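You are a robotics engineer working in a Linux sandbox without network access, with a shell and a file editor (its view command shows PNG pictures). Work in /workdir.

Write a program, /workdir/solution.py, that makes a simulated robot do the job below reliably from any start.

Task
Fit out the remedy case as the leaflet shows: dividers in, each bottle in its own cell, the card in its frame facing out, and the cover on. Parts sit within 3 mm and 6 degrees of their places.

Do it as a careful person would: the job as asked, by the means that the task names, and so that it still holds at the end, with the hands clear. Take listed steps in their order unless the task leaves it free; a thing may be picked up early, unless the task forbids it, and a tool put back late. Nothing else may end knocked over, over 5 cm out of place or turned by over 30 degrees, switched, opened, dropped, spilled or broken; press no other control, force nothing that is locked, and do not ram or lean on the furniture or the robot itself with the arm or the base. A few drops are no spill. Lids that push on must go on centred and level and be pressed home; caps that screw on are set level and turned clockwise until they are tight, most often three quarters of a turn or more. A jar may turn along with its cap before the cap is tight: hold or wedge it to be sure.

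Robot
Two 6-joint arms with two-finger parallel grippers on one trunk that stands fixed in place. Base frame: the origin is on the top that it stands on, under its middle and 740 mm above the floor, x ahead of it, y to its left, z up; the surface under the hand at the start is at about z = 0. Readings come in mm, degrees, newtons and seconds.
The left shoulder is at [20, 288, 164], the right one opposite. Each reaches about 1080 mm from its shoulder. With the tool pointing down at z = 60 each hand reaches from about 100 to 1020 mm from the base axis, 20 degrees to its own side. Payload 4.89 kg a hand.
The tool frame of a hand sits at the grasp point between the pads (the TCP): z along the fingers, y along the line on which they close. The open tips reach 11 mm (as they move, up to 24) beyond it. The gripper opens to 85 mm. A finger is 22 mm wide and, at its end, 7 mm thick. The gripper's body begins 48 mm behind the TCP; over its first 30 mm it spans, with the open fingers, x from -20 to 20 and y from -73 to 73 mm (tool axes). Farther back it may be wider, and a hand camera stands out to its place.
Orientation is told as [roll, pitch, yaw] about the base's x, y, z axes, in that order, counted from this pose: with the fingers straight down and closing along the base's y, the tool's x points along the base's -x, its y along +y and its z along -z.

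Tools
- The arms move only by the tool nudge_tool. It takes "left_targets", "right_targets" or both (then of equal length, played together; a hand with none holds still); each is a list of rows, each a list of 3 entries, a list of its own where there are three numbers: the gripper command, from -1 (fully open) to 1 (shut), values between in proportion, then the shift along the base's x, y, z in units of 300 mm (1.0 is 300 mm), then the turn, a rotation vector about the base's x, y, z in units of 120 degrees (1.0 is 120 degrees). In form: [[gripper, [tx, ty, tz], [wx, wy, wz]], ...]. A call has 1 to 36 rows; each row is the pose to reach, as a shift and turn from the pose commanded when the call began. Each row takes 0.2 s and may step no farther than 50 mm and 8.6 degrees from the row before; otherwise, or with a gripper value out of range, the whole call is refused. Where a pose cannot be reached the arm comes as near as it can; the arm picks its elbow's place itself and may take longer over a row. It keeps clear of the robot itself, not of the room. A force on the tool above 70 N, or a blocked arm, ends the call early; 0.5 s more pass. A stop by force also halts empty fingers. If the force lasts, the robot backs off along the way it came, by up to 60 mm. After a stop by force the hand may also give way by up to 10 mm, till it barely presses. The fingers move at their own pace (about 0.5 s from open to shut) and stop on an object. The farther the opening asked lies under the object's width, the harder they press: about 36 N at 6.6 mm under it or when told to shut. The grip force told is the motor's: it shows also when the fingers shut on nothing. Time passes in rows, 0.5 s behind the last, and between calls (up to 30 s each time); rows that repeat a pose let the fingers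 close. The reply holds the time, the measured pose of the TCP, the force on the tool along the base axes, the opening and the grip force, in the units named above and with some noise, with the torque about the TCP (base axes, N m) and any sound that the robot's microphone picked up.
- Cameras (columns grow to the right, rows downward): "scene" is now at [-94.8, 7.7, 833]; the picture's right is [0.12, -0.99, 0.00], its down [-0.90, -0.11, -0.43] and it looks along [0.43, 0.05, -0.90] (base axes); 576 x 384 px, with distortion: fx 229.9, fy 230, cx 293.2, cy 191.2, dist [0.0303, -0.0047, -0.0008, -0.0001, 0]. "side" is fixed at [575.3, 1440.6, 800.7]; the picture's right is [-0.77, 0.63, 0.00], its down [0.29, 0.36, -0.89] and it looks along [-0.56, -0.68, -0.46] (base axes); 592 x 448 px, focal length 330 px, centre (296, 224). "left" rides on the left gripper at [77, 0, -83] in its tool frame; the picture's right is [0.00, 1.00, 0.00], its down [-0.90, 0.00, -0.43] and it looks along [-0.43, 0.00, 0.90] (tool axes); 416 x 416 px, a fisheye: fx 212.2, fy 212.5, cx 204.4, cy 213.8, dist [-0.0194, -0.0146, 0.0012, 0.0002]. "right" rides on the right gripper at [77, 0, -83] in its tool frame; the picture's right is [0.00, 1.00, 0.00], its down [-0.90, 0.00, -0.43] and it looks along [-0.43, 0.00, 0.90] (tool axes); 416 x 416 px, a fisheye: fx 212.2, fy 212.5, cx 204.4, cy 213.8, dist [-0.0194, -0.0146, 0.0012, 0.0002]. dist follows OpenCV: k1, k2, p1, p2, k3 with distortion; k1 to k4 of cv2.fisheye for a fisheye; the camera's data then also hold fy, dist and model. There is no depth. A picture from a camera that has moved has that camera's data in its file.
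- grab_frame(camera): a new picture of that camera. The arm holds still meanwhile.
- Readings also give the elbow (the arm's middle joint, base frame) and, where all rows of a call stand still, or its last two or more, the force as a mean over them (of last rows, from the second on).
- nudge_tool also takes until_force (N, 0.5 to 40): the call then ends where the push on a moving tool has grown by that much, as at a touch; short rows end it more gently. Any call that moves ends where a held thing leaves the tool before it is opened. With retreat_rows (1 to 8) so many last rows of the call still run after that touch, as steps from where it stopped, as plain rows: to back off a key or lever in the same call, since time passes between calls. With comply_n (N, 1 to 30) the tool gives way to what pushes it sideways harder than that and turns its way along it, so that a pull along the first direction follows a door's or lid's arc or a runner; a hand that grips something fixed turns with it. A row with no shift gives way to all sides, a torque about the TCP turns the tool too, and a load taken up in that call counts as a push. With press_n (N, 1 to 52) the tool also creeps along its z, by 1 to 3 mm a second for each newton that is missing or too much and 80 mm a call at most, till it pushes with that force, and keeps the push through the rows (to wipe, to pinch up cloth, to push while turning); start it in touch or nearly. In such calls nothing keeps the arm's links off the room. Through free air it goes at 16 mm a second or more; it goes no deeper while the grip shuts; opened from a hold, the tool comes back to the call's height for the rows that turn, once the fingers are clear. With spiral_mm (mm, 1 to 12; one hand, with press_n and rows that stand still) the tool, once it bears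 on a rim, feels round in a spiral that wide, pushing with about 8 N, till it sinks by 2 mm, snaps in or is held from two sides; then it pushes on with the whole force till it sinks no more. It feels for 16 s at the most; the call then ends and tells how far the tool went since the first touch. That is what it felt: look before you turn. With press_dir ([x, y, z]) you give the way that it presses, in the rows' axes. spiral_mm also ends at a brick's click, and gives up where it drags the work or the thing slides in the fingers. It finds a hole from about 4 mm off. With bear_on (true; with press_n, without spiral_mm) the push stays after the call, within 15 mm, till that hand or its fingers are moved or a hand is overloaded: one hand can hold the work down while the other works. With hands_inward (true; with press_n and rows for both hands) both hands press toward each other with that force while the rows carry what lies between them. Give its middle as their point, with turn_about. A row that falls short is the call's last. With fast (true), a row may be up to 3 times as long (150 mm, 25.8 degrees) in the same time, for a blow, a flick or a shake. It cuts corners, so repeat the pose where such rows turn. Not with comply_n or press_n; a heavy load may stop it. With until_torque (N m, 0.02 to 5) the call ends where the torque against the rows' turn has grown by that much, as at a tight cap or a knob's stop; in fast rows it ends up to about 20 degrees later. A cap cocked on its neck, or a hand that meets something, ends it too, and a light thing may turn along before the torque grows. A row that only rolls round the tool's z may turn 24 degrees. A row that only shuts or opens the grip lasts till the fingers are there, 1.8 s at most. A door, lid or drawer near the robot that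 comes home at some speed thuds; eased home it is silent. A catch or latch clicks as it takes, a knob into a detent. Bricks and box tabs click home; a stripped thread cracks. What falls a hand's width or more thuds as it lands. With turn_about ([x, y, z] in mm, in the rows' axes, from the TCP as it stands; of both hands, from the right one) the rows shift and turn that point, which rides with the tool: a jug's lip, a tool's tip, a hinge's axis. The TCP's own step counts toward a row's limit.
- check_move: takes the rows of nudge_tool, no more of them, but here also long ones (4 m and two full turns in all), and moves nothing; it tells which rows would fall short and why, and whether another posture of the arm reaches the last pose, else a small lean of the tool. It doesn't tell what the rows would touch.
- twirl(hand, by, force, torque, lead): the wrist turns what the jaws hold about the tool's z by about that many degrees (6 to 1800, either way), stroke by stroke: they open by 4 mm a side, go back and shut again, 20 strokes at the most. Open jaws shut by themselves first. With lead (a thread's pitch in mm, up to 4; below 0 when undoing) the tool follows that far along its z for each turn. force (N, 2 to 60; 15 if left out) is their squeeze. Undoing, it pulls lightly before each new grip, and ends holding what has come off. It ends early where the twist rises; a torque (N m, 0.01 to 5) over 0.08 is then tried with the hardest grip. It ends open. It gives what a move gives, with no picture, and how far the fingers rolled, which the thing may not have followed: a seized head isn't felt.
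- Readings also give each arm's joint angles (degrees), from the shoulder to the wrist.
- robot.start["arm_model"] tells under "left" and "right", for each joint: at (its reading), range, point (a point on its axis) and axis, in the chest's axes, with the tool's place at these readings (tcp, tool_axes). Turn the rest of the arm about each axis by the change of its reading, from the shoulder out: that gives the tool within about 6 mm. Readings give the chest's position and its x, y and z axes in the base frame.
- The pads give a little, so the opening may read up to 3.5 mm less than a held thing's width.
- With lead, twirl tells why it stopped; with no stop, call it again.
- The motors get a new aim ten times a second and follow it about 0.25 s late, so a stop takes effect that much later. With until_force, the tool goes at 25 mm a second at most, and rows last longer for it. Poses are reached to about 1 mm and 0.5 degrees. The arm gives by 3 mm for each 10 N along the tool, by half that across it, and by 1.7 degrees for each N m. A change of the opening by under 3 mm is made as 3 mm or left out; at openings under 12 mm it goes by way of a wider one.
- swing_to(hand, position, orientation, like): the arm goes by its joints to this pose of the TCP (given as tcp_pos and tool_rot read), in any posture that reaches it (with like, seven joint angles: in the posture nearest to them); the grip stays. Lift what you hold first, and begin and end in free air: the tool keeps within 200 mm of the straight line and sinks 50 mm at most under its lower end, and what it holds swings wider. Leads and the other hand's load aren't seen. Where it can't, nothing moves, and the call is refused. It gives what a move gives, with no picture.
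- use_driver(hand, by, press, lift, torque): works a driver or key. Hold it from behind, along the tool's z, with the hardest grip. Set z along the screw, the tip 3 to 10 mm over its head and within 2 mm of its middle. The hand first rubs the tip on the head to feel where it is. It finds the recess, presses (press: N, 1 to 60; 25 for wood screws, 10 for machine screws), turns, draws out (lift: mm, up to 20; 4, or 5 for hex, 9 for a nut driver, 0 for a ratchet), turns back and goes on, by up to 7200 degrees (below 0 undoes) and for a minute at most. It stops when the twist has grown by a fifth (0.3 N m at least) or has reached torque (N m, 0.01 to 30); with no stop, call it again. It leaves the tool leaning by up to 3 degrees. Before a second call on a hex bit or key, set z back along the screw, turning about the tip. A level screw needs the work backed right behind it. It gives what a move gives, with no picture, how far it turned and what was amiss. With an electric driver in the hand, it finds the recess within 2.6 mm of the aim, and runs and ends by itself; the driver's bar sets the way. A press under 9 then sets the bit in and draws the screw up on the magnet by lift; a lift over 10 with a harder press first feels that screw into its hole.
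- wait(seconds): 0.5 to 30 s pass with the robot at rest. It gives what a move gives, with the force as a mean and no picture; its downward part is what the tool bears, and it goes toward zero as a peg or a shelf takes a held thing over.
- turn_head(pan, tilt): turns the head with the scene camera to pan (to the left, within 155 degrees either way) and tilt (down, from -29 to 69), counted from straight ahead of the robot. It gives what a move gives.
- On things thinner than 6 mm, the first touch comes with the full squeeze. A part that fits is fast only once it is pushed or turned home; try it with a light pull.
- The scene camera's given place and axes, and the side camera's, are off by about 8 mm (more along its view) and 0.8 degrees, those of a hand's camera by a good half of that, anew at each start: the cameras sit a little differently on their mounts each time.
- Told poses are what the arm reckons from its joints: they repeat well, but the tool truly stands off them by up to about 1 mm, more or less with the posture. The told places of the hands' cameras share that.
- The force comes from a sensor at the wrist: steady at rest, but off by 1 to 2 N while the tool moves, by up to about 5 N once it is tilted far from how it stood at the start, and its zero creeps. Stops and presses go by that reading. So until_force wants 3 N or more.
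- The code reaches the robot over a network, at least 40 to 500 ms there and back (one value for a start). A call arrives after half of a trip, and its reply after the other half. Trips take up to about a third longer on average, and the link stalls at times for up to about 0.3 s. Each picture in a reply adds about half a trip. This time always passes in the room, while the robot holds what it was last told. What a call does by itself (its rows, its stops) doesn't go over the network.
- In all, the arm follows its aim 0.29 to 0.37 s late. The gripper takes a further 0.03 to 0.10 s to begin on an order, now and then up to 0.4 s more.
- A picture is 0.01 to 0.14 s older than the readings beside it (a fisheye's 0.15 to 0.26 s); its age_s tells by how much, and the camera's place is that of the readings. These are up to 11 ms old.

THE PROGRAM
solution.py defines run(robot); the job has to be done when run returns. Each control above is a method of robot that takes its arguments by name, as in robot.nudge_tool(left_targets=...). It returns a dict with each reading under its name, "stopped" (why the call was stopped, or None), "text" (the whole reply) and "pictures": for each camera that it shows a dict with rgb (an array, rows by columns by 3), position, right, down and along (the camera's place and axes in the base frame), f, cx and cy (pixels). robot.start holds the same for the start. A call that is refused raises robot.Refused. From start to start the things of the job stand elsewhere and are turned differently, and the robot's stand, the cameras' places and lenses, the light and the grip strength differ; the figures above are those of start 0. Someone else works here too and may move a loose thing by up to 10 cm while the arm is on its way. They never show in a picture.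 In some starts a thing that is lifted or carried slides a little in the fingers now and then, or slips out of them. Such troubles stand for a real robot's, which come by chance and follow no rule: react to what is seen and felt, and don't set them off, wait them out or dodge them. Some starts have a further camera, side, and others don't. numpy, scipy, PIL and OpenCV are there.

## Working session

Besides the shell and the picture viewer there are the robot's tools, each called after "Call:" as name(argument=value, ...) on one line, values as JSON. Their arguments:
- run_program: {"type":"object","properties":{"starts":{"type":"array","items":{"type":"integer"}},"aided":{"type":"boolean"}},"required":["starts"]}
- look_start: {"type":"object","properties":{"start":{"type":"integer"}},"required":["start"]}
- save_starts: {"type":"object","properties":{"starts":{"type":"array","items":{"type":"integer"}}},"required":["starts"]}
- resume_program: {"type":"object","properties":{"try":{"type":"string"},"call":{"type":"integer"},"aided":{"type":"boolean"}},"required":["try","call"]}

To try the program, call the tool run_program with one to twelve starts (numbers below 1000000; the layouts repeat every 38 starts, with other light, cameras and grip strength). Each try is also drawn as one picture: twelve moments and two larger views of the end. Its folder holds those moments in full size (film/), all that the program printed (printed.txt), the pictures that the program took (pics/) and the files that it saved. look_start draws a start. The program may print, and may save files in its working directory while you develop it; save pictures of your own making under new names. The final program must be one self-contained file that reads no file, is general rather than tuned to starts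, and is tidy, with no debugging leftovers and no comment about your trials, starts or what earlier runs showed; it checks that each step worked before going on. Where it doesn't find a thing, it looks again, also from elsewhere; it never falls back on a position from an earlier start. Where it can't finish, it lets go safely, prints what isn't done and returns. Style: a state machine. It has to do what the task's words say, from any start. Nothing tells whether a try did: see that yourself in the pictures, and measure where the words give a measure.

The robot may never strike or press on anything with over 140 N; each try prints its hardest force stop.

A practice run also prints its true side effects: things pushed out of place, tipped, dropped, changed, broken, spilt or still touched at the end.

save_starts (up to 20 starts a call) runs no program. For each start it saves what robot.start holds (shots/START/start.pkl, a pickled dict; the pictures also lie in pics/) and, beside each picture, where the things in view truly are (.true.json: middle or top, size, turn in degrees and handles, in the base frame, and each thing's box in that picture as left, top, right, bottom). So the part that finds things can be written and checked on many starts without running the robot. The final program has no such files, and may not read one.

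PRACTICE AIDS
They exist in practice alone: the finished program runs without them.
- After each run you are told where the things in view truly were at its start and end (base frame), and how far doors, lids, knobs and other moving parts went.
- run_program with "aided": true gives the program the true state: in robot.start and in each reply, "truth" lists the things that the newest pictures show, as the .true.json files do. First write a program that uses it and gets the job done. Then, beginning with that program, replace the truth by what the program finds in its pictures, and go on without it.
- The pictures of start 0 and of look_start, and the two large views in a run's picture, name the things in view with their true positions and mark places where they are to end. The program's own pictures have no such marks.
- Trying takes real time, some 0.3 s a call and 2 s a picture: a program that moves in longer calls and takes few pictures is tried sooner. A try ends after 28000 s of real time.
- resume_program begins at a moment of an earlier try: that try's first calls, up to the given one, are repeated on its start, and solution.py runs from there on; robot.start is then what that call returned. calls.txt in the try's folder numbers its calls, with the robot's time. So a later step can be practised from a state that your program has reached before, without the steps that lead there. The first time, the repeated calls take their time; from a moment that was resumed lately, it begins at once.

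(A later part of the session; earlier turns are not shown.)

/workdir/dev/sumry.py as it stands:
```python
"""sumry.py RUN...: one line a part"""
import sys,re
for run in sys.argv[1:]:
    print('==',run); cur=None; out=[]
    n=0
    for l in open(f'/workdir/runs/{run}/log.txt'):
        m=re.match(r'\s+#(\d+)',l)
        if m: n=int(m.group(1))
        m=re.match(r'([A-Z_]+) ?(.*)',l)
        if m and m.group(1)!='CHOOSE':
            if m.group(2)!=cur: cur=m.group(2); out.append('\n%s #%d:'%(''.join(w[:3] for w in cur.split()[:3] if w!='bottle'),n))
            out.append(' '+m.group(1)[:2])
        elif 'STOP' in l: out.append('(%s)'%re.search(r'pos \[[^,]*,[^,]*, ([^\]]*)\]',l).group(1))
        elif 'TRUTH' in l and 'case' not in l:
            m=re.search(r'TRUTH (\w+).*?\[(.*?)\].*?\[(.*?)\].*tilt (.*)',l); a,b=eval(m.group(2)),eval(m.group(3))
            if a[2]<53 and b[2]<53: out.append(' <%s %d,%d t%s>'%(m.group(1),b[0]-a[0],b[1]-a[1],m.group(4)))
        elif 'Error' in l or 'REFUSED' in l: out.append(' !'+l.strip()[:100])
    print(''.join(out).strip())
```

Call:
run_program(starts=[62,65,66,67,68,69,70,71,72,73,74,75], aided=true)

```text
start 62: the program ran to its end; ended at 982 s after 456 calls; force stops 0; side effects: none; picture: runs/034_start62/film.png
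truly, at the start (base frame, mm): walnut remedy case middle [300.0, -99.0, 24.0], turned -89.0 degrees; long divider middle [470.0, 202.0, 22.0], turned -65.0 degrees; long divider middle [503.0, 218.0, 22.0], turned -65.0 degrees; short divider middle [373.0, 156.0, 22.0], turned -65.0 degrees; short divider middle [405.0, 171.0, 22.0], turned -65.0 degrees; short divider middle [438.0, 187.0, 22.0], turned -65.0 degrees; yarrow dropper bottle middle [485.0, -267.0, 52.0], turned -168.0 degrees; arnica dropper bottle middle [206.0, 132.0, 52.0], turned -105.0 degrees; valerian dropper bottle middle [443.0, -361.0, 52.0], turned -78.0 degrees; nettle dropper bottle middle [278.0, -349.0, 52.0], turned 16.0 degrees; sage spray bottle middle [163.0, -50.0, 47.0], turned 166.0 degrees; chamomile spray bottle middle [423.0, -267.0, 47.0], turned -32.0 degrees; hawthorn spray bottle middle [110.0, -114.0, 47.0], turned 20.0 degrees; juniper spray bottle middle [362.0, -301.0, 47.0], turned -23.0 degrees; skullcap pill bottle middle [81.0, -197.0, 35.0], turned 59.0 degrees; fennel pill bottle middle [589.0, -315.0, 35.0], turned 147.0 degrees
truly, at the end (base frame, mm): walnut remedy case middle [307.0, -102.0, 24.0], turned -88.0 degrees; long divider middle [288.0, -103.0, 24.0], turned -88.0 degrees; long divider middle [332.0, -101.0, 24.0], turned -88.0 degrees; short divider middle [309.0, -58.0, 24.0], turned 2.0 degrees; short divider middle [312.0, -146.0, 24.0], turned 2.0 degrees; short divider middle [310.0, -102.0, 24.0], turned 2.0 degrees; yarrow dropper bottle middle [352.0, -36.0, 60.0], turned -135.0 degrees; arnica dropper bottle middle [353.0, -80.0, 60.0], turned -104.0 degrees; valerian dropper bottle middle [355.0, -123.0, 60.0], turned -2.0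 degrees; nettle dropper bottle middle [356.0, -167.0, 60.0], turned 92.0 degrees; sage spray bottle middle [308.0, -37.0, 55.0], turned 107.0 degrees; chamomile spray bottle middle [310.0, -80.0, 55.0], turned -76.0 degrees; hawthorn spray bottle middle [310.0, -125.0, 55.0], turned 7.0 degrees; juniper spray bottle middle [312.0, -169.0, 55.0], turned 23.0 degrees; skullcap pill bottle middle [265.0, -38.0, 43.0], turned 15.0 degrees; fennel pill bottle middle [266.0, -82.0, 43.0], turned -167.0 degrees
The case is fitted out.
calls 456 real 1776 cpu 125 tries 1111111111111111111

start 65: the program ran to its end; ended at 918 s after 451 calls; force stops 0; side effects: none; picture: runs/034_start65/film.png
truly, at the start (base frame, mm): walnut remedy case middle [224.0, 41.0, 24.0], turned -94.0 degrees; long divider middle [336.0, 292.0, 22.0], turned -94.0 degrees; long divider middle [372.0, 289.0, 22.0], turned -94.0 degrees; short divider middle [228.0, 300.0, 22.0], turned -94.0 degrees; short divider middle [264.0, 297.0, 22.0], turned -94.0 degrees; short divider middle [300.0, 294.0, 22.0], turned -94.0 degrees; yarrow dropper bottle middle [173.0, -186.0, 52.0], turned 76.0 degrees; arnica dropper bottle middle [51.0, -185.0, 52.0], turned -125.0 degrees; valerian dropper bottle middle [142.0, -120.0, 52.0], turned 1.0 degrees; nettle dropper bottle middle [382.0, -117.0, 52.0], turned 145.0 degrees; sage spray bottle middle [96.0, 84.0, 47.0], turned -73.0 degrees; chamomile spray bottle middle [61.0, -82.0, 47.0], turned -180.0 degrees; hawthorn spray bottle middle [479.0, -167.0, 47.0], turned 8.0 degrees; juniper spray bottle middle [263.0, -206.0, 47.0], turned 1.0 degrees; skullcap pill bottle middle [101.0, -5.0, 35.0], turned -78.0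 degrees; fennel pill bottle middle [452.0, -105.0, 35.0], turned -133.0 degrees
truly, at the end (base frame, mm): walnut remedy case middle [224.0, 40.0, 24.0], turned -93.0 degrees; long divider middle [205.0, 41.0, 24.0], turned -93.0 degrees; long divider middle [249.0, 39.0, 24.0], turned 87.0 degrees; short divider middle [230.0, 84.0, 24.0], turned 177.0 degrees; short divider middle [225.0, -4.0, 24.0], turned -3.0 degrees; short divider middle [227.0, 40.0, 24.0], turned 177.0 degrees; yarrow dropper bottle middle [275.0, 103.0, 60.0], turned 102.0 degrees; arnica dropper bottle middle [273.0, 59.0, 60.0], turned -129.0 degrees; valerian dropper bottle middle [271.0, 15.0, 60.0], turned 13.0 degrees; nettle dropper bottle middle [268.0, -28.0, 60.0], turned 172.0 degrees; sage spray bottle middle [231.0, 107.0, 55.0], turned -151.0 degrees; chamomile spray bottle middle [229.0, 62.0, 55.0], turned 132.0 degrees; hawthorn spray bottle middle [226.0, 18.0, 55.0], turned 35.0 degrees; juniper spray bottle middle [224.0, -26.0, 55.0], turned 28.0 degrees; skullcap pill bottle middle [189.0, 109.0, 43.0], turned 69.0 degrees; ginger pill bottle middle [183.0, 20.0, 43.0], turned -47.0 degrees
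The case is fitted out.
calls 451 real 1744 cpu 122 tries 1111111111111111111

start 66: the program ran to its end; ended at 872 s after 475 calls; force stops 0; side effects: none; picture: runs/034_start66/film.png
truly, at the start (base frame, mm): walnut remedy case middle [318.0, 53.0, 24.0], turned -87.0 degrees; long divider middle [352.0, 321.0, 22.0], turned -60.0 degrees; long divider middle [383.0, 339.0, 22.0], turned -60.0 degrees; short divider middle [258.0, 267.0, 22.0], turned -60.0 degrees; short divider middle [289.0, 285.0, 22.0], turned -60.0 degrees; short divider middle [321.0, 303.0, 22.0], turned -60.0 degrees; yarrow dropper bottle middle [381.0, -85.0, 52.0], turned -94.0 degrees; arnica dropper bottle middle [163.0, -36.0, 52.0], turned -141.0 degrees; valerian dropper bottle middle [576.0, -205.0, 52.0], turned -113.0 degrees; nettle dropper bottle middle [403.0, -161.0, 52.0], turned -7.0 degrees; sage spray bottle middle [404.0, -343.0, 47.0], turned -26.0 degrees; chamomile spray bottle middle [47.0, -194.0, 47.0], turned -126.0 degrees; hawthorn spray bottle middle [277.0, -89.0, 47.0], turned 0.0 degrees; juniper spray bottle middle [191.0, -214.0, 47.0], turned 84.0 degrees; skullcap pill bottle middle [153.0, 114.0, 35.0], turned 166.0 degrees; fennel pill bottle middle [249.0, -224.0, 35.0], turned 75.0 degrees
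truly, at the end (base frame, mm): walnut remedy case middle [323.0, 51.0, 24.0], turned -87.0 degrees; long divider middle [305.0, 50.0, 24.0], turned -87.0 degrees; long divider middle [349.0, 52.0, 24.0], turned -87.0 degrees; short divider middle [325.0, 95.0, 24.0], turned 3.0 degrees; short divider middle [329.0, 7.0, 24.0], turned 3.0 degrees; short divider middle [327.0, 51.0, 24.0], turned 3.0 degrees; yarrow dropper bottle middle [368.0, 118.0, 60.0], turned -76.0 degrees; arnica dropper bottle middle [369.0, 74.0, 60.0], turned -138.0 degrees; valerian dropper bottle middle [371.0, 31.0, 60.0], turned -65.0 degrees; sage spray bottle middle [324.0, 116.0, 55.0], turned -9.0 degrees; chamomile spray bottle middle [326.0, 72.0, 55.0], turned -49.0 degrees; hawthorn spray bottle middle [327.0, 28.0, 55.0], turned 17.0 degrees; juniper spray bottle middle [330.0, -15.0, 55.0], turned 101.0 degrees; skullcap pill bottle middle [280.0, 115.0, 43.0], turned 109.0 degrees; fennel pill bottle middle [282.0, 70.0, 43.0], turned 107.0 degrees; ginger pill bottle middle [283.0, 26.0, 43.0], turned -155.0 degrees
The case is fitted out.
calls 475 real 1675 cpu 131 tries 1111111111111111211

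start 67: the program ran to its end; ended at 945 s after 524 calls; force stops 0; side effects: none; picture: runs/034_start67/film.png
truly, at the start (base frame, mm): walnut remedy case middle [275.0, 15.0, 24.0], turned -89.0 degrees; long divider middle [255.0, 251.0, 22.0], turned -97.0 degrees; long divider middle [290.0, 247.0, 22.0], turned -97.0 degrees; short divider middle [148.0, 265.0, 22.0], turned -97.0 degrees; short divider middle [183.0, 260.0, 22.0], turned -97.0 degrees; short divider middle [219.0, 256.0, 22.0], turned -97.0 degrees; yarrow dropper bottle middle [95.0, 98.0, 52.0], turned -135.0 degrees; arnica dropper bottle middle [408.0, -142.0, 52.0], turned -114.0 degrees; valerian dropper bottle middle [145.0, -263.0, 52.0], turned 29.0 degrees; nettle dropper bottle middle [363.0, -314.0, 52.0], turned -3.0 degrees; sage spray bottle middle [127.0, -135.0, 47.0], turned 63.0 degrees; chamomile spray bottle middle [420.0, 269.0, 47.0], turned 83.0 degrees; hawthorn spray bottle middle [348.0, -164.0, 47.0], turned 118.0 degrees; juniper spray bottle middle [493.0, -141.0, 47.0], turned 165.0 degrees; skullcap pill bottle middle [283.0, -335.0, 35.0], turned -139.0 degrees; fennel pill bottle middle [53.0, -261.0, 35.0], turned -65.0 degrees
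truly, at the end (base frame, mm): walnut remedy case middle [279.0, 15.0, 24.0], turned -89.0 degrees; long divider middle [261.0, 15.0, 24.0], turned -89.0 degrees; long divider middle [305.0, 16.0, 24.0], turned 91.0 degrees; short divider middle [282.0, 59.0, 24.0], turned 1.0 degrees; short divider middle [284.0, -29.0, 24.0], turned 1.0 degrees; short divider middle [283.0, 15.0, 24.0], turned 1.0 degrees; yarrow dropper bottle middle [324.0, 82.0, 60.0], turned -119.0 degrees; arnica dropper bottle middle [326.0, 38.0, 60.0], turned -128.0 degrees; valerian dropper bottle middle [327.0, -5.0, 60.0], turned 75.0 degrees; nettle dropper bottle middle [328.0, -49.0, 60.0], turned 58.0 degrees; sage spray bottle middle [281.0, 81.0, 55.0], turned 20.0 degrees; chamomile spray bottle middle [283.0, 37.0, 55.0], turned 69.0 degrees; hawthorn spray bottle middle [282.0, -7.0, 55.0], turned 150.0 degrees; juniper spray bottle middle [284.0, -50.0, 55.0], turned -164.0 degrees; skullcap pill bottle middle [237.0, 81.0, 43.0], turned -123.0 degrees; fennel pill bottle middle [238.0, 37.0, 43.0], turned -33.0 degrees
The case is fitted out.
calls 524 real 1757 cpu 118 tries 1111111111111111111

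start 68: the program ran to its end; ended at 888 s after 460 calls; force stops 0; side effects: none; picture: runs/034_start68/film.png
truly, at the start (base frame, mm): walnut remedy case middle [277.0, 165.0, 24.0], turned -177.0 degrees; long divider middle [373.0, 371.0, 22.0], turned -122.0 degrees; long divider middle [403.0, 352.0, 22.0], turned -122.0 degrees; short divider middle [281.0, 427.0, 22.0], turned -122.0 degrees; short divider middle [311.0, 409.0, 22.0], turned -122.0 degrees; short divider middle [342.0, 390.0, 22.0], turned -122.0 degrees; yarrow dropper bottle middle [462.0, 0.0, 52.0], turned 86.0 degrees; arnica dropper bottle middle [314.0, 32.0, 52.0], turned 50.0 degrees; valerian dropper bottle middle [280.0, -116.0, 52.0], turned 22.0 degrees; nettle dropper bottle middle [133.0, -152.0, 52.0], turned -170.0 degrees; sage spray bottle middle [72.0, 91.0, 47.0], turned 52.0 degrees; chamomile spray bottle middle [550.0, -160.0, 47.0], turned -16.0 degrees; hawthorn spray bottle middle [271.0, -230.0, 47.0], turned -92.0 degrees; juniper spray bottle middle [344.0, -191.0, 47.0], turned 53.0 degrees; skullcap pill bottle middle [276.0, -37.0, 35.0], turned 41.0 degrees; fennel pill bottle middle [347.0, -124.0, 35.0], turned -57.0 degrees
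truly, at the end (base frame, mm): walnut remedy case middle [274.0, 158.0, 24.0], turned -177.0 degrees; long divider middle [273.0, 176.0, 24.0], turned -177.0 degrees; long divider middle [276.0, 132.0, 24.0], turned -177.0 degrees; short divider middle [318.0, 156.0, 24.0], turned -87.0 degrees; short divider middle [230.0, 152.0, 24.0], turned -87.0 degrees; short divider middle [274.0, 154.0, 24.0], turned -87.0 degrees; yarrow dropper bottle middle [342.0, 115.0, 60.0], turned 89.0 degrees; arnica dropper bottle middle [298.0, 112.0, 60.0], turned 68.0 degrees; valerian dropper bottle middle [255.0, 109.0, 60.0], turned 55.0 degrees; nettle dropper bottle middle [210.0, 107.0, 60.0], turned -122.0 degrees; sage spray bottle middle [339.0, 157.0, 55.0], turned 25.0 degrees; chamomile spray bottle middle [297.0, 155.0, 55.0], turned -13.0 degrees; hawthorn spray bottle middle [252.0, 153.0, 55.0], turned -75.0 degrees; juniper spray bottle middle [208.0, 150.0, 55.0], turned 71.0 degrees; skullcap pill bottle middle [338.0, 202.0, 43.0], turned -2.0 degrees; fennel pill bottle middle [294.0, 198.0, 43.0], turned -55.0 degrees
The case is fitted out.
calls 460 real 1660 cpu 117 tries 1111111111111111111

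start 69: the program ran to its end; ended at 1063 s after 577 calls; force stops 0; side effects: none; picture: runs/034_start69/film.png
truly, at the start (base frame, mm): walnut remedy case middle [207.0, 78.0, 24.0], turned 85.0 degrees; long divider middle [296.0, 364.0, 22.0], turned -68.0 degrees; long divider middle [330.0, 377.0, 22.0], turned -68.0 degrees; short divider middle [196.0, 324.0, 22.0], turned -68.0 degrees; short divider middle [229.0, 338.0, 22.0], turned -68.0 degrees; short divider middle [263.0, 351.0, 22.0], turned -68.0 degrees; yarrow dropper bottle middle [326.0, -167.0, 52.0], turned -82.0 degrees; arnica dropper bottle middle [-17.0, 105.0, 52.0], turned -97.0 degrees; valerian dropper bottle middle [184.0, -262.0, 52.0], turned -161.0 degrees; nettle dropper bottle middle [381.0, -242.0, 52.0], turned -89.0 degrees; sage spray bottle middle [272.0, -70.0, 47.0], turned 64.0 degrees; chamomile spray bottle middle [58.0, -136.0, 47.0], turned 32.0 degrees; hawthorn spray bottle middle [5.0, -208.0, 47.0], turned -5.0 degrees; juniper spray bottle middle [316.0, -294.0, 47.0], turned 70.0 degrees; skullcap pill bottle middle [131.0, -86.0, 35.0], turned 111.0 degrees; fennel pill bottle middle [166.0, -168.0, 35.0], turned -44.0 degrees
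truly, at the end (base frame, mm): walnut remedy case middle [210.0, 73.0, 24.0], turned 86.0 degrees; long divider middle [228.0, 72.0, 24.0], turned -94.0 degrees; long divider middle [185.0, 75.0, 24.0], turned -94.0 degrees; short divider middle [203.0, 29.0, 24.0], turned -4.0 degrees; short divider middle [210.0, 118.0, 24.0], turned -4.0 degrees; short divider middle [206.0, 73.0, 24.0], turned -4.0 degrees; yarrow dropper bottle middle [157.0, 12.0, 60.0], turned -86.0 degrees; arnica dropper bottle middle [161.0, 55.0, 60.0], turned 3.0 degrees; valerian dropper bottle middle [163.0, 97.0, 60.0], turned -166.0 degrees; nettle dropper bottle middle [167.0, 143.0, 60.0], turned -93.0 degrees; sage spray bottle middle [201.0, 8.0, 55.0], turned 74.0 degrees; chamomile spray bottle middle [204.0, 52.0, 55.0], turned 57.0 degrees; hawthorn spray bottle middle [207.0, 96.0, 55.0], turned 35.0 degrees; juniper spray bottle middle [210.0, 139.0, 55.0], turned 80.0 degrees; skullcap pill bottle middle [244.0, 5.0, 43.0], turned 136.0 degrees; fennel pill bottle middle [249.0, 47.0, 43.0], turned -50.0 degrees
The case is fitted out.
calls 577 real 1927 cpu 149 tries 1111112321111131111

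start 70: the program ran to its end; ended at 945 s after 454 calls; force stops 0; side effects: none; picture: runs/034_start70/film.png
truly, at the start (base frame, mm): walnut remedy case middle [303.0, 61.0, 24.0], turned -92.0 degrees; long divider middle [304.0, 305.0, 22.0], turned -93.0 degrees; long divider middle [340.0, 302.0, 22.0], turned -93.0 degrees; short divider middle [196.0, 311.0, 22.0], turned -93.0 degrees; short divider middle [232.0, 309.0, 22.0], turned -93.0 degrees; short divider middle [268.0, 307.0, 22.0], turned -93.0 degrees; yarrow dropper bottle middle [113.0, 45.0, 52.0], turned 48.0 degrees; arnica dropper bottle middle [439.0, -208.0, 52.0], turned -157.0 degrees; valerian dropper bottle middle [492.0, -291.0, 52.0], turned -83.0 degrees; nettle dropper bottle middle [343.0, -320.0, 52.0], turned -89.0 degrees; sage spray bottle middle [302.0, -217.0, 47.0], turned -156.0 degrees; chamomile spray bottle middle [331.0, -143.0, 47.0], turned -160.0 degrees; hawthorn spray bottle middle [436.0, -85.0, 47.0], turned -91.0 degrees; juniper spray bottle middle [151.0, -208.0, 47.0], turned -62.0 degrees; skullcap pill bottle middle [169.0, -19.0, 35.0], turned 119.0 degrees; fennel pill bottle middle [252.0, -137.0, 35.0], turned 102.0 degrees
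truly, at the end (base frame, mm): walnut remedy case middle [304.0, 60.0, 24.0], turned -92.0 degrees; long divider middle [285.0, 60.0, 24.0], turned -92.0 degrees; long divider middle [329.0, 59.0, 24.0], turned 88.0 degrees; short divider middle [308.0, 104.0, 24.0], turned 178.0 degrees; short divider middle [306.0, 15.0, 24.0], turned -2.0 degrees; short divider middle [308.0, 59.0, 24.0], turned -2.0 degrees; yarrow dropper bottle middle [353.0, 124.0, 60.0], turned 46.0 degrees; arnica dropper bottle middle [351.0, 79.0, 60.0], turned -114.0 degrees; valerian dropper bottle middle [350.0, 35.0, 60.0], turned -25.0 degrees; nettle dropper bottle middle [349.0, -8.0, 60.0], turned -30.0 degrees; sage spray bottle middle [309.0, 125.0, 55.0], turned -172.0 degrees; chamomile spray bottle middle [308.0, 81.0, 55.0], turned -147.0 degrees; hawthorn spray bottle middle [307.0, 38.0, 55.0], turned -168.0 degrees; juniper spray bottle middle [305.0, -7.0, 55.0], turned -49.0 degrees; skullcap pill bottle middle [265.0, 126.0, 43.0], turned 58.0 degrees; fennel pill bottle middle [264.0, 82.0, 43.0], turned 115.0 degrees
The case is fitted out.
calls 454 real 1728 cpu 110 tries 1111111111111111111

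start 71: the program ran to its end; ended at 921 s after 513 calls; force stops 0; side effects: none; picture: runs/034_start71/film.png
truly, at the start (base frame, mm): walnut remedy case middle [294.0, 1.0, 24.0], turned -92.0 degrees; long divider middle [257.0, 259.0, 22.0], turned -72.0 degrees; long divider middle [291.0, 270.0, 22.0], turned -72.0 degrees; short divider middle [154.0, 225.0, 22.0], turned -72.0 degrees; short divider middle [189.0, 237.0, 22.0], turned -72.0 degrees; short divider middle [223.0, 248.0, 22.0], turned -72.0 degrees; yarrow dropper bottle middle [151.0, 26.0, 52.0], turned -151.0 degrees; arnica dropper bottle middle [362.0, -351.0, 52.0], turned 11.0 degrees; valerian dropper bottle middle [364.0, -238.0, 52.0], turned -12.0 degrees; nettle dropper bottle middle [132.0, -159.0, 52.0], turned -63.0 degrees; sage spray bottle middle [525.0, -276.0, 47.0], turned -18.0 degrees; chamomile spray bottle middle [475.0, -178.0, 47.0], turned -5.0 degrees; hawthorn spray bottle middle [140.0, -220.0, 47.0], turned 180.0 degrees; juniper spray bottle middle [128.0, -94.0, 47.0], turned 67.0 degrees; skullcap pill bottle middle [217.0, -139.0, 35.0], turned -42.0 degrees; fennel pill bottle middle [242.0, -251.0, 35.0], turned 87.0 degrees
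truly, at the end (base frame, mm): walnut remedy case middle [299.0, -2.0, 24.0], turned -93.0 degrees; long divider middle [281.0, -1.0, 24.0], turned -93.0 degrees; long divider middle [325.0, -3.0, 24.0], turned -93.0 degrees; short divider middle [306.0, 42.0, 24.0], turned -3.0 degrees; short divider middle [301.0, -46.0, 24.0], turned -3.0 degrees; short divider middle [304.0, -2.0, 24.0], turned -3.0 degrees; yarrow dropper bottle middle [349.0, 61.0, 60.0], turned -124.0 degrees; arnica dropper bottle middle [348.0, 17.0, 60.0], turned 83.0 degrees; valerian dropper bottle middle [346.0, -27.0, 60.0], turned 31.0 degrees; nettle dropper bottle middle [344.0, -70.0, 60.0], turned -49.0 degrees; sage spray bottle middle [306.0, 64.0, 55.0], turned -20.0 degrees; chamomile spray bottle middle [305.0, 19.0, 55.0], turned 22.0 degrees; hawthorn spray bottle middle [301.0, -23.0, 55.0], turned -173.0 degrees; juniper spray bottle middle [299.0, -68.0, 55.0], turned 50.0 degrees; skullcap pill bottle middle [261.0, 66.0, 43.0], turned -74.0 degrees; fennel pill bottle middle [260.0, 22.0, 43.0], turned 114.0 degrees
The case is fitted out.
calls 513 real 1724 cpu 123 tries 1111111111121111311

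start 72: the program ran to its end; ended at 852 s after 453 calls; force stops 0; side effects: none; picture: runs/034_start72/film.png
truly, at the start (base frame, mm): walnut remedy case middle [270.0, 29.0, 24.0], turned 84.0 degrees; long divider middle [292.0, 317.0, 22.0], turned -68.0 degrees; long divider middle [325.0, 331.0, 22.0], turned -68.0 degrees; short divider middle [192.0, 277.0, 22.0], turned -68.0 degrees; short divider middle [225.0, 290.0, 22.0], turned -68.0 degrees; short divider middle [258.0, 304.0, 22.0], turned -68.0 degrees; yarrow dropper bottle middle [413.0, -155.0, 52.0], turned 21.0 degrees; arnica dropper bottle middle [137.0, -48.0, 52.0], turned 163.0 degrees; valerian dropper bottle middle [221.0, -352.0, 52.0], turned -147.0 degrees; nettle dropper bottle middle [371.0, -356.0, 52.0], turned -90.0 degrees; sage spray bottle middle [473.0, -182.0, 47.0], turned 126.0 degrees; chamomile spray bottle middle [487.0, -289.0, 47.0], turned 77.0 degrees; hawthorn spray bottle middle [421.0, -288.0, 47.0], turned 179.0 degrees; juniper spray bottle middle [512.0, -121.0, 47.0], turned 86.0 degrees; skullcap pill bottle middle [105.0, 72.0, 35.0], turned 146.0 degrees; fennel pill bottle middle [343.0, -243.0, 35.0], turned 109.0 degrees
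truly, at the end (base frame, mm): walnut remedy case middle [277.0, 26.0, 24.0], turned 85.0 degrees; long divider middle [295.0, 24.0, 24.0], turned -95.0 degrees; long divider middle [251.0, 28.0, 24.0], turned -95.0 degrees; short divider middle [269.0, -18.0, 24.0], turned -6.0 degrees; short divider middle [277.0, 69.0, 24.0], turned -5.0 degrees; short divider middle [273.0, 26.0, 24.0], turned -5.0 degrees; yarrow dropper bottle middle [223.0, -36.0, 60.0], turned 16.0 degrees; arnica dropper bottle middle [227.0, 8.0, 60.0], turned 158.0 degrees; valerian dropper bottle middle [231.0, 50.0, 60.0], turned -137.0 degrees; nettle dropper bottle middle [235.0, 95.0, 60.0], turned -21.0 degrees; sage spray bottle middle [266.0, -39.0, 55.0], turned 105.0 degrees; chamomile spray bottle middle [270.0, 3.0, 55.0], turned 116.0 degrees; hawthorn spray bottle middle [275.0, 46.0, 55.0], turned -142.0 degrees; juniper spray bottle middle [280.0, 90.0, 55.0], turned -160.0 degrees; skullcap pill bottle middle [310.0, -43.0, 43.0], turned 66.0 degrees; fennel pill bottle middle [315.0, 0.0, 43.0], turned 134.0 degrees
The case is fitted out.
calls 453 real 1654 cpu 119 tries 1111111111111111111

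start 73: the program ran to its end; ended at 945 s after 467 calls; force stops 0; side effects: none; picture: runs/034_start73/film.png
truly, at the start (base frame, mm): walnut remedy case middle [216.0, 25.0, 24.0], turned -23.0 degrees; long divider middle [412.0, 308.0, 22.0], turned -51.0 degrees; long divider middle [440.0, 331.0, 22.0], turned -51.0 degrees; short divider middle [328.0, 240.0, 22.0], turned -51.0 degrees; short divider middle [356.0, 263.0, 22.0], turned -51.0 degrees; short divider middle [384.0, 285.0, 22.0], turned -51.0 degrees; yarrow dropper bottle middle [358.0, -272.0, 52.0], turned 112.0 degrees; arnica dropper bottle middle [34.0, -85.0, 52.0], turned -138.0 degrees; valerian dropper bottle middle [207.0, -172.0, 52.0], turned 61.0 degrees; nettle dropper bottle middle [431.0, -108.0, 52.0], turned -62.0 degrees; sage spray bottle middle [140.0, -145.0, 47.0], turned -155.0 degrees; chamomile spray bottle middle [487.0, -229.0, 47.0], turned -153.0 degrees; hawthorn spray bottle middle [216.0, -281.0, 47.0], turned 78.0 degrees; juniper spray bottle middle [501.0, -296.0, 47.0], turned 166.0 degrees; skullcap pill bottle middle [552.0, -128.0, 35.0], turned -20.0 degrees; fennel pill bottle middle [278.0, -339.0, 35.0], turned 177.0 degrees
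truly, at the end (base frame, mm): walnut remedy case middle [215.0, 17.0, 24.0], turned -23.0 degrees; long divider middle [208.0, 0.0, 24.0], turned -23.0 degrees; long divider middle [225.0, 41.0, 24.0], turned -23.0 degrees; short divider middle [176.0, 38.0, 24.0], turned -113.0 degrees; short divider middle [257.0, 4.0, 24.0], turned -113.0 degrees; short divider middle [217.0, 20.0, 24.0], turned -113.0 degrees; yarrow dropper bottle middle [173.0, 86.0, 60.0], turned 119.0 degrees; arnica dropper bottle middle [212.0, 69.0, 60.0], turned -85.0 degrees; valerian dropper bottle middle [253.0, 52.0, 60.0], turned 68.0 degrees; nettle dropper bottle middle [294.0, 36.0, 60.0], turned -55.0 degrees; sage spray bottle middle [155.0, 47.0, 55.0], turned 167.0 degrees; chamomile spray bottle middle [196.0, 29.0, 55.0], turned -176.0 degrees; hawthorn spray bottle middle [236.0, 11.0, 55.0], turned 160.0 degrees; juniper spray bottle middle [277.0, -5.0, 55.0], turned -171.0 degrees; skullcap pill bottle middle [139.0, 5.0, 43.0], turned 2.0 degrees; fennel pill bottle middle [179.0, -11.0, 43.0], turned -144.0 degrees
The case is fitted out.
calls 467 real 1753 cpu 123 tries 1111111111111111111

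start 74: the program ran to its end; ended at 965 s after 472 calls; force stops 0; side effects: none; picture: runs/034_start74/film.png
truly, at the start (base frame, mm): walnut remedy case middle [218.0, -63.0, 24.0], turned -94.0 degrees; long divider middle [178.0, 175.0, 22.0], turned -93.0 degrees; long divider middle [213.0, 173.0, 22.0], turned -93.0 degrees; short divider middle [70.0, 182.0, 22.0], turned -93.0 degrees; short divider middle [106.0, 180.0, 22.0], turned -93.0 degrees; short divider middle [142.0, 178.0, 22.0], turned -93.0 degrees; yarrow dropper bottle middle [16.0, -221.0, 52.0], turned -72.0 degrees; arnica dropper bottle middle [221.0, -266.0, 52.0], turned 53.0 degrees; valerian dropper bottle middle [93.0, -16.0, 52.0], turned 151.0 degrees; nettle dropper bottle middle [150.0, -311.0, 52.0], turned 38.0 degrees; sage spray bottle middle [54.0, -84.0, 47.0], turned -79.0 degrees; chamomile spray bottle middle [124.0, -212.0, 47.0], turned 29.0 degrees; hawthorn spray bottle middle [285.0, -220.0, 47.0], turned -95.0 degrees; juniper spray bottle middle [429.0, -191.0, 47.0], turned -89.0 degrees; skullcap pill bottle middle [402.0, -353.0, 35.0], turned 89.0 degrees; fennel pill bottle middle [287.0, -470.0, 35.0], turned 5.0 degrees
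truly, at the end (base frame, mm): walnut remedy case middle [222.0, -68.0, 24.0], turned -94.0 degrees; long divider middle [204.0, -66.0, 24.0], turned -94.0 degrees; long divider middle [248.0, -70.0, 24.0], turned -94.0 degrees; short divider middle [230.0, -24.0, 24.0], turned -4.0 degrees; short divider middle [222.0, -112.0, 24.0], turned -4.0 degrees; short divider middle [226.0, -68.0, 24.0], turned -4.0 degrees; yarrow dropper bottle middle [273.0, -6.0, 60.0], turned -77.0 degrees; arnica dropper bottle middle [271.0, -50.0, 60.0], turned 123.0 degrees; valerian dropper bottle middle [268.0, -94.0, 60.0], turned -124.0 degrees; nettle dropper bottle middle [264.0, -137.0, 60.0], turned 94.0 degrees; sage spray bottle middle [231.0, -2.0, 55.0], turned -174.0 degrees; chamomile spray bottle middle [227.0, -46.0, 55.0], turned 130.0 degrees; hawthorn spray bottle middle [224.0, -89.0, 55.0], turned -70.0 degrees; juniper spray bottle middle [221.0, -133.0, 55.0], turned -124.0 degrees; skullcap pill bottle middle [186.0, 2.0, 43.0], turned 99.0 degrees; fennel pill bottle middle [183.0, -43.0, 43.0], turned 91.0 degrees
The case is fitted out.
calls 472 real 1748 cpu 123 tries 1111111111111111111

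start 75: the program ran to its end; ended at 1077 s after 639 calls; force stops 0; side effects: none; picture: runs/034_start75/film.png
truly, at the start (base frame, mm): walnut remedy case middle [300.0, -3.0, 24.0], turned -94.0 degrees; long divider middle [358.0, 230.0, 22.0], turned -63.0 degrees; long divider middle [390.0, 246.0, 22.0], turned -63.0 degrees; short divider middle [262.0, 180.0, 22.0], turned -63.0 degrees; short divider middle [294.0, 197.0, 22.0], turned -63.0 degrees; short divider middle [326.0, 213.0, 22.0], turned -63.0 degrees; yarrow dropper bottle middle [151.0, 29.0, 52.0], turned -71.0 degrees; arnica dropper bottle middle [92.0, -10.0, 52.0], turned 85.0 degrees; valerian dropper bottle middle [53.0, -222.0, 52.0], turned -176.0 degrees; nettle dropper bottle middle [184.0, -220.0, 52.0], turned 137.0 degrees; sage spray bottle middle [193.0, -334.0, 47.0], turned 25.0 degrees; chamomile spray bottle middle [435.0, -296.0, 47.0], turned -161.0 degrees; hawthorn spray bottle middle [415.0, -223.0, 47.0], turned 75.0 degrees; juniper spray bottle middle [298.0, -359.0, 47.0], turned 39.0 degrees; skullcap pill bottle middle [370.0, -361.0, 35.0], turned -175.0 degrees; fennel pill bottle middle [503.0, -189.0, 35.0], turned -90.0 degrees
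truly, at the end (base frame, mm): walnut remedy case middle [301.0, -12.0, 24.0], turned -95.0 degrees; long divider middle [283.0, -10.0, 24.0], turned -94.0 degrees; long divider middle [327.0, -14.0, 24.0], turned -94.0 degrees; short divider middle [309.0, 32.0, 24.0], turned -5.0 degrees; short divider middle [302.0, -56.0, 24.0], turned -4.0 degrees; short divider middle [305.0, -12.0, 24.0], turned -5.0 degrees; yarrow dropper bottle middle [353.0, 49.0, 60.0], turned -46.0 degrees; arnica dropper bottle middle [350.0, 6.0, 60.0], turned 36.0 degrees; valerian dropper bottle middle [347.0, -37.0, 60.0], turned 179.0 degrees; nettle dropper bottle middle [343.0, -82.0, 60.0], turned 162.0 degrees; sage spray bottle middle [310.0, 53.0, 55.0], turned 156.0 degrees; chamomile spray bottle middle [306.0, 9.0, 55.0], turned -121.0 degrees; hawthorn spray bottle middle [303.0, -35.0, 55.0], turned 101.0 degrees; juniper spray bottle middle [301.0, -78.0, 55.0], turned 5.0 degrees; skullcap pill bottle middle [267.0, 57.0, 43.0], turned -167.0 degrees; fennel pill bottle middle [262.0, 12.0, 43.0], turned -65.0 degrees
The case is fitted out.
calls 639 real 2060 cpu 163 tries 1112111111111111115
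```

```bash
cd /workdir; python3 dev/sumry.py $(ls runs | grep ^034) | grep -Ev '^[a-z0-9]+ #[0-9]+: AP GR CA IN(\([0-9.]+\))+ RE CH$|#0: SU$'; python3 dev/errs2.py 034 2>&1 | tail -20
```

```text
== 034_start62
car #381: IN AP GR CA IN(89.3)(85.1)(85.6)(85.5) RE CH
cov #428: AP GR CA IN(154.6)(145.5) RE CH FI
== 034_start65
car #382: IN AP GR CA IN(89.3) RE CH
cov #423: AP GR CA IN(154.7)(146.6) RE CH FI
== 034_start66
car #381: IN
car #404: IN AP GR CA IN(89.6) RE CH
cov #447: AP GR CA IN(154.9)(147.1) RE CH FI
== 034_start67
car #447: IN AP GR CA IN(89.0)(83.6)(84.8) RE CH
cov #496: AP GR CA IN(154.5)(146.4) RE CH FI
== 034_start68
car #388: IN AP GR CA IN(91.0) RE CH
cov #432: AP GR CA IN(154.5)(146.5) RE CH FI
== 034_start69
grepil #329: AP GR CA(153.7) RE SE AP GR CA IN(86.9) RE CH
car #417: IN
car #459: IN
car #482: IN
car #505: IN AP GR CA IN(89.2) RE CH
cov #549: AP GR CA IN(155.0)(147.2) RE CH FI
== 034_start70
car #388: IN AP GR CA IN(91.4) RE CH
cov #426: AP GR CA IN(154.5)(147.2) RE CH FI
== 034_start71
redpil #362: AP GR CA(161.5) RE SE AP GR CA IN(87.3) RE CH
car #418: IN
car #441: IN AP GR CA IN(89.3) RE CH
cov #485: AP GR CA IN(154.4)(146.4) RE CH FI
== 034_start72
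car #381: IN AP GR CA IN(88.9) RE CH
cov #425: AP GR CA IN(154.7)(146.9) RE CH FI
== 034_start73
car #388: IN AP GR CA IN(89.0)(83.2)(84.4) RE CH
cov #437: AP GR CA IN(154.4)(146.3) RE CH FI
== 034_start74
bludro #217: AP GR <valerian 0,-2 t1> CA IN(94.4) RE CH
gredro #234: AP GR <nettle 0,-2 t1> CA IN(95.4) RE CH
car #401: IN AP GR CA IN(89.4) RE CH
cov #444: AP GR CA IN(154.7)(145.5) RE CH FI
== 034_start75
shodiv2 #123: AP GR CA IN(86.1)(49.9)(49.8)(49.9) CA IN(89.8)(49.9) RE CH
car #466: IN AP GR CA IN(89.6) RE CH
cov #509: AP GR CA(207.5) RE SE AP GR CA IN(152.8)(159.9)(159.6)(159.7)(159.4)(159.3)(158.1)(159.3)(158.8) SE(111.7) SE AP GR CA IN(154.4)(146.5) RE CH FI
034_start72 0.4 0.2 1.9 0.8 1.0 1.2 0.8 1.9 1.0 0.5  -   - 
034_start73 1.6 1.2 1.1 0.4 1.4 1.2 1.6 0.8 0.2 0.9  -   - 
034_start74 2.4 0.7 0.3 0.6 0.6 1.2 0.2 1.0 1.8 1.1  -   - 
034_start75 1.8 0.8 0.6 0.8 0.9 1.2 1.1 1.3 0.5 1.8  -   - 
yarrow 12 [ 0.58 -0.8 ] [0.5 0.8]
arnica 12 [ 0.4  -0.54] [0.5  0.43]
valerian 12 [-0.34 -0.14] [0.88 0.58]
nettle 12 [-0.09 -0.21] [0.46 0.34]
sage 12 [ 0.23 -0.05] [0.7  0.49]
chamomile 12 [ 0.12 -0.06] [0.77 0.5 ]
hawthorn 12 [ 0.18 -0.57] [0.78 0.81]
juniper 12 [-0.17  0.  ] [0.65 0.75]
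skullcap 12 [ 0.09 -0.03] [0.62 1.01]
fennel 12 [ 0.2  -0.14] [0.77 0.61]
ginger 0 nan nan
cayenne 0 nan nan
Traceback (most recent call last):
  File "/workdir/dev/errs2.py", line 49, in <module>
    a=np.concatenate([np.array(v) for v in E.values()]); print(len(a),np.sqrt((a**2).mean(0)),np.percentile(norm(a,axis=1),[50,90,99,100]))
ValueError: all the input arrays must have same number of dimensions, but the array at index 0 has 2 dimension(s) and the array at index 10 has 1 dimension(s)
```

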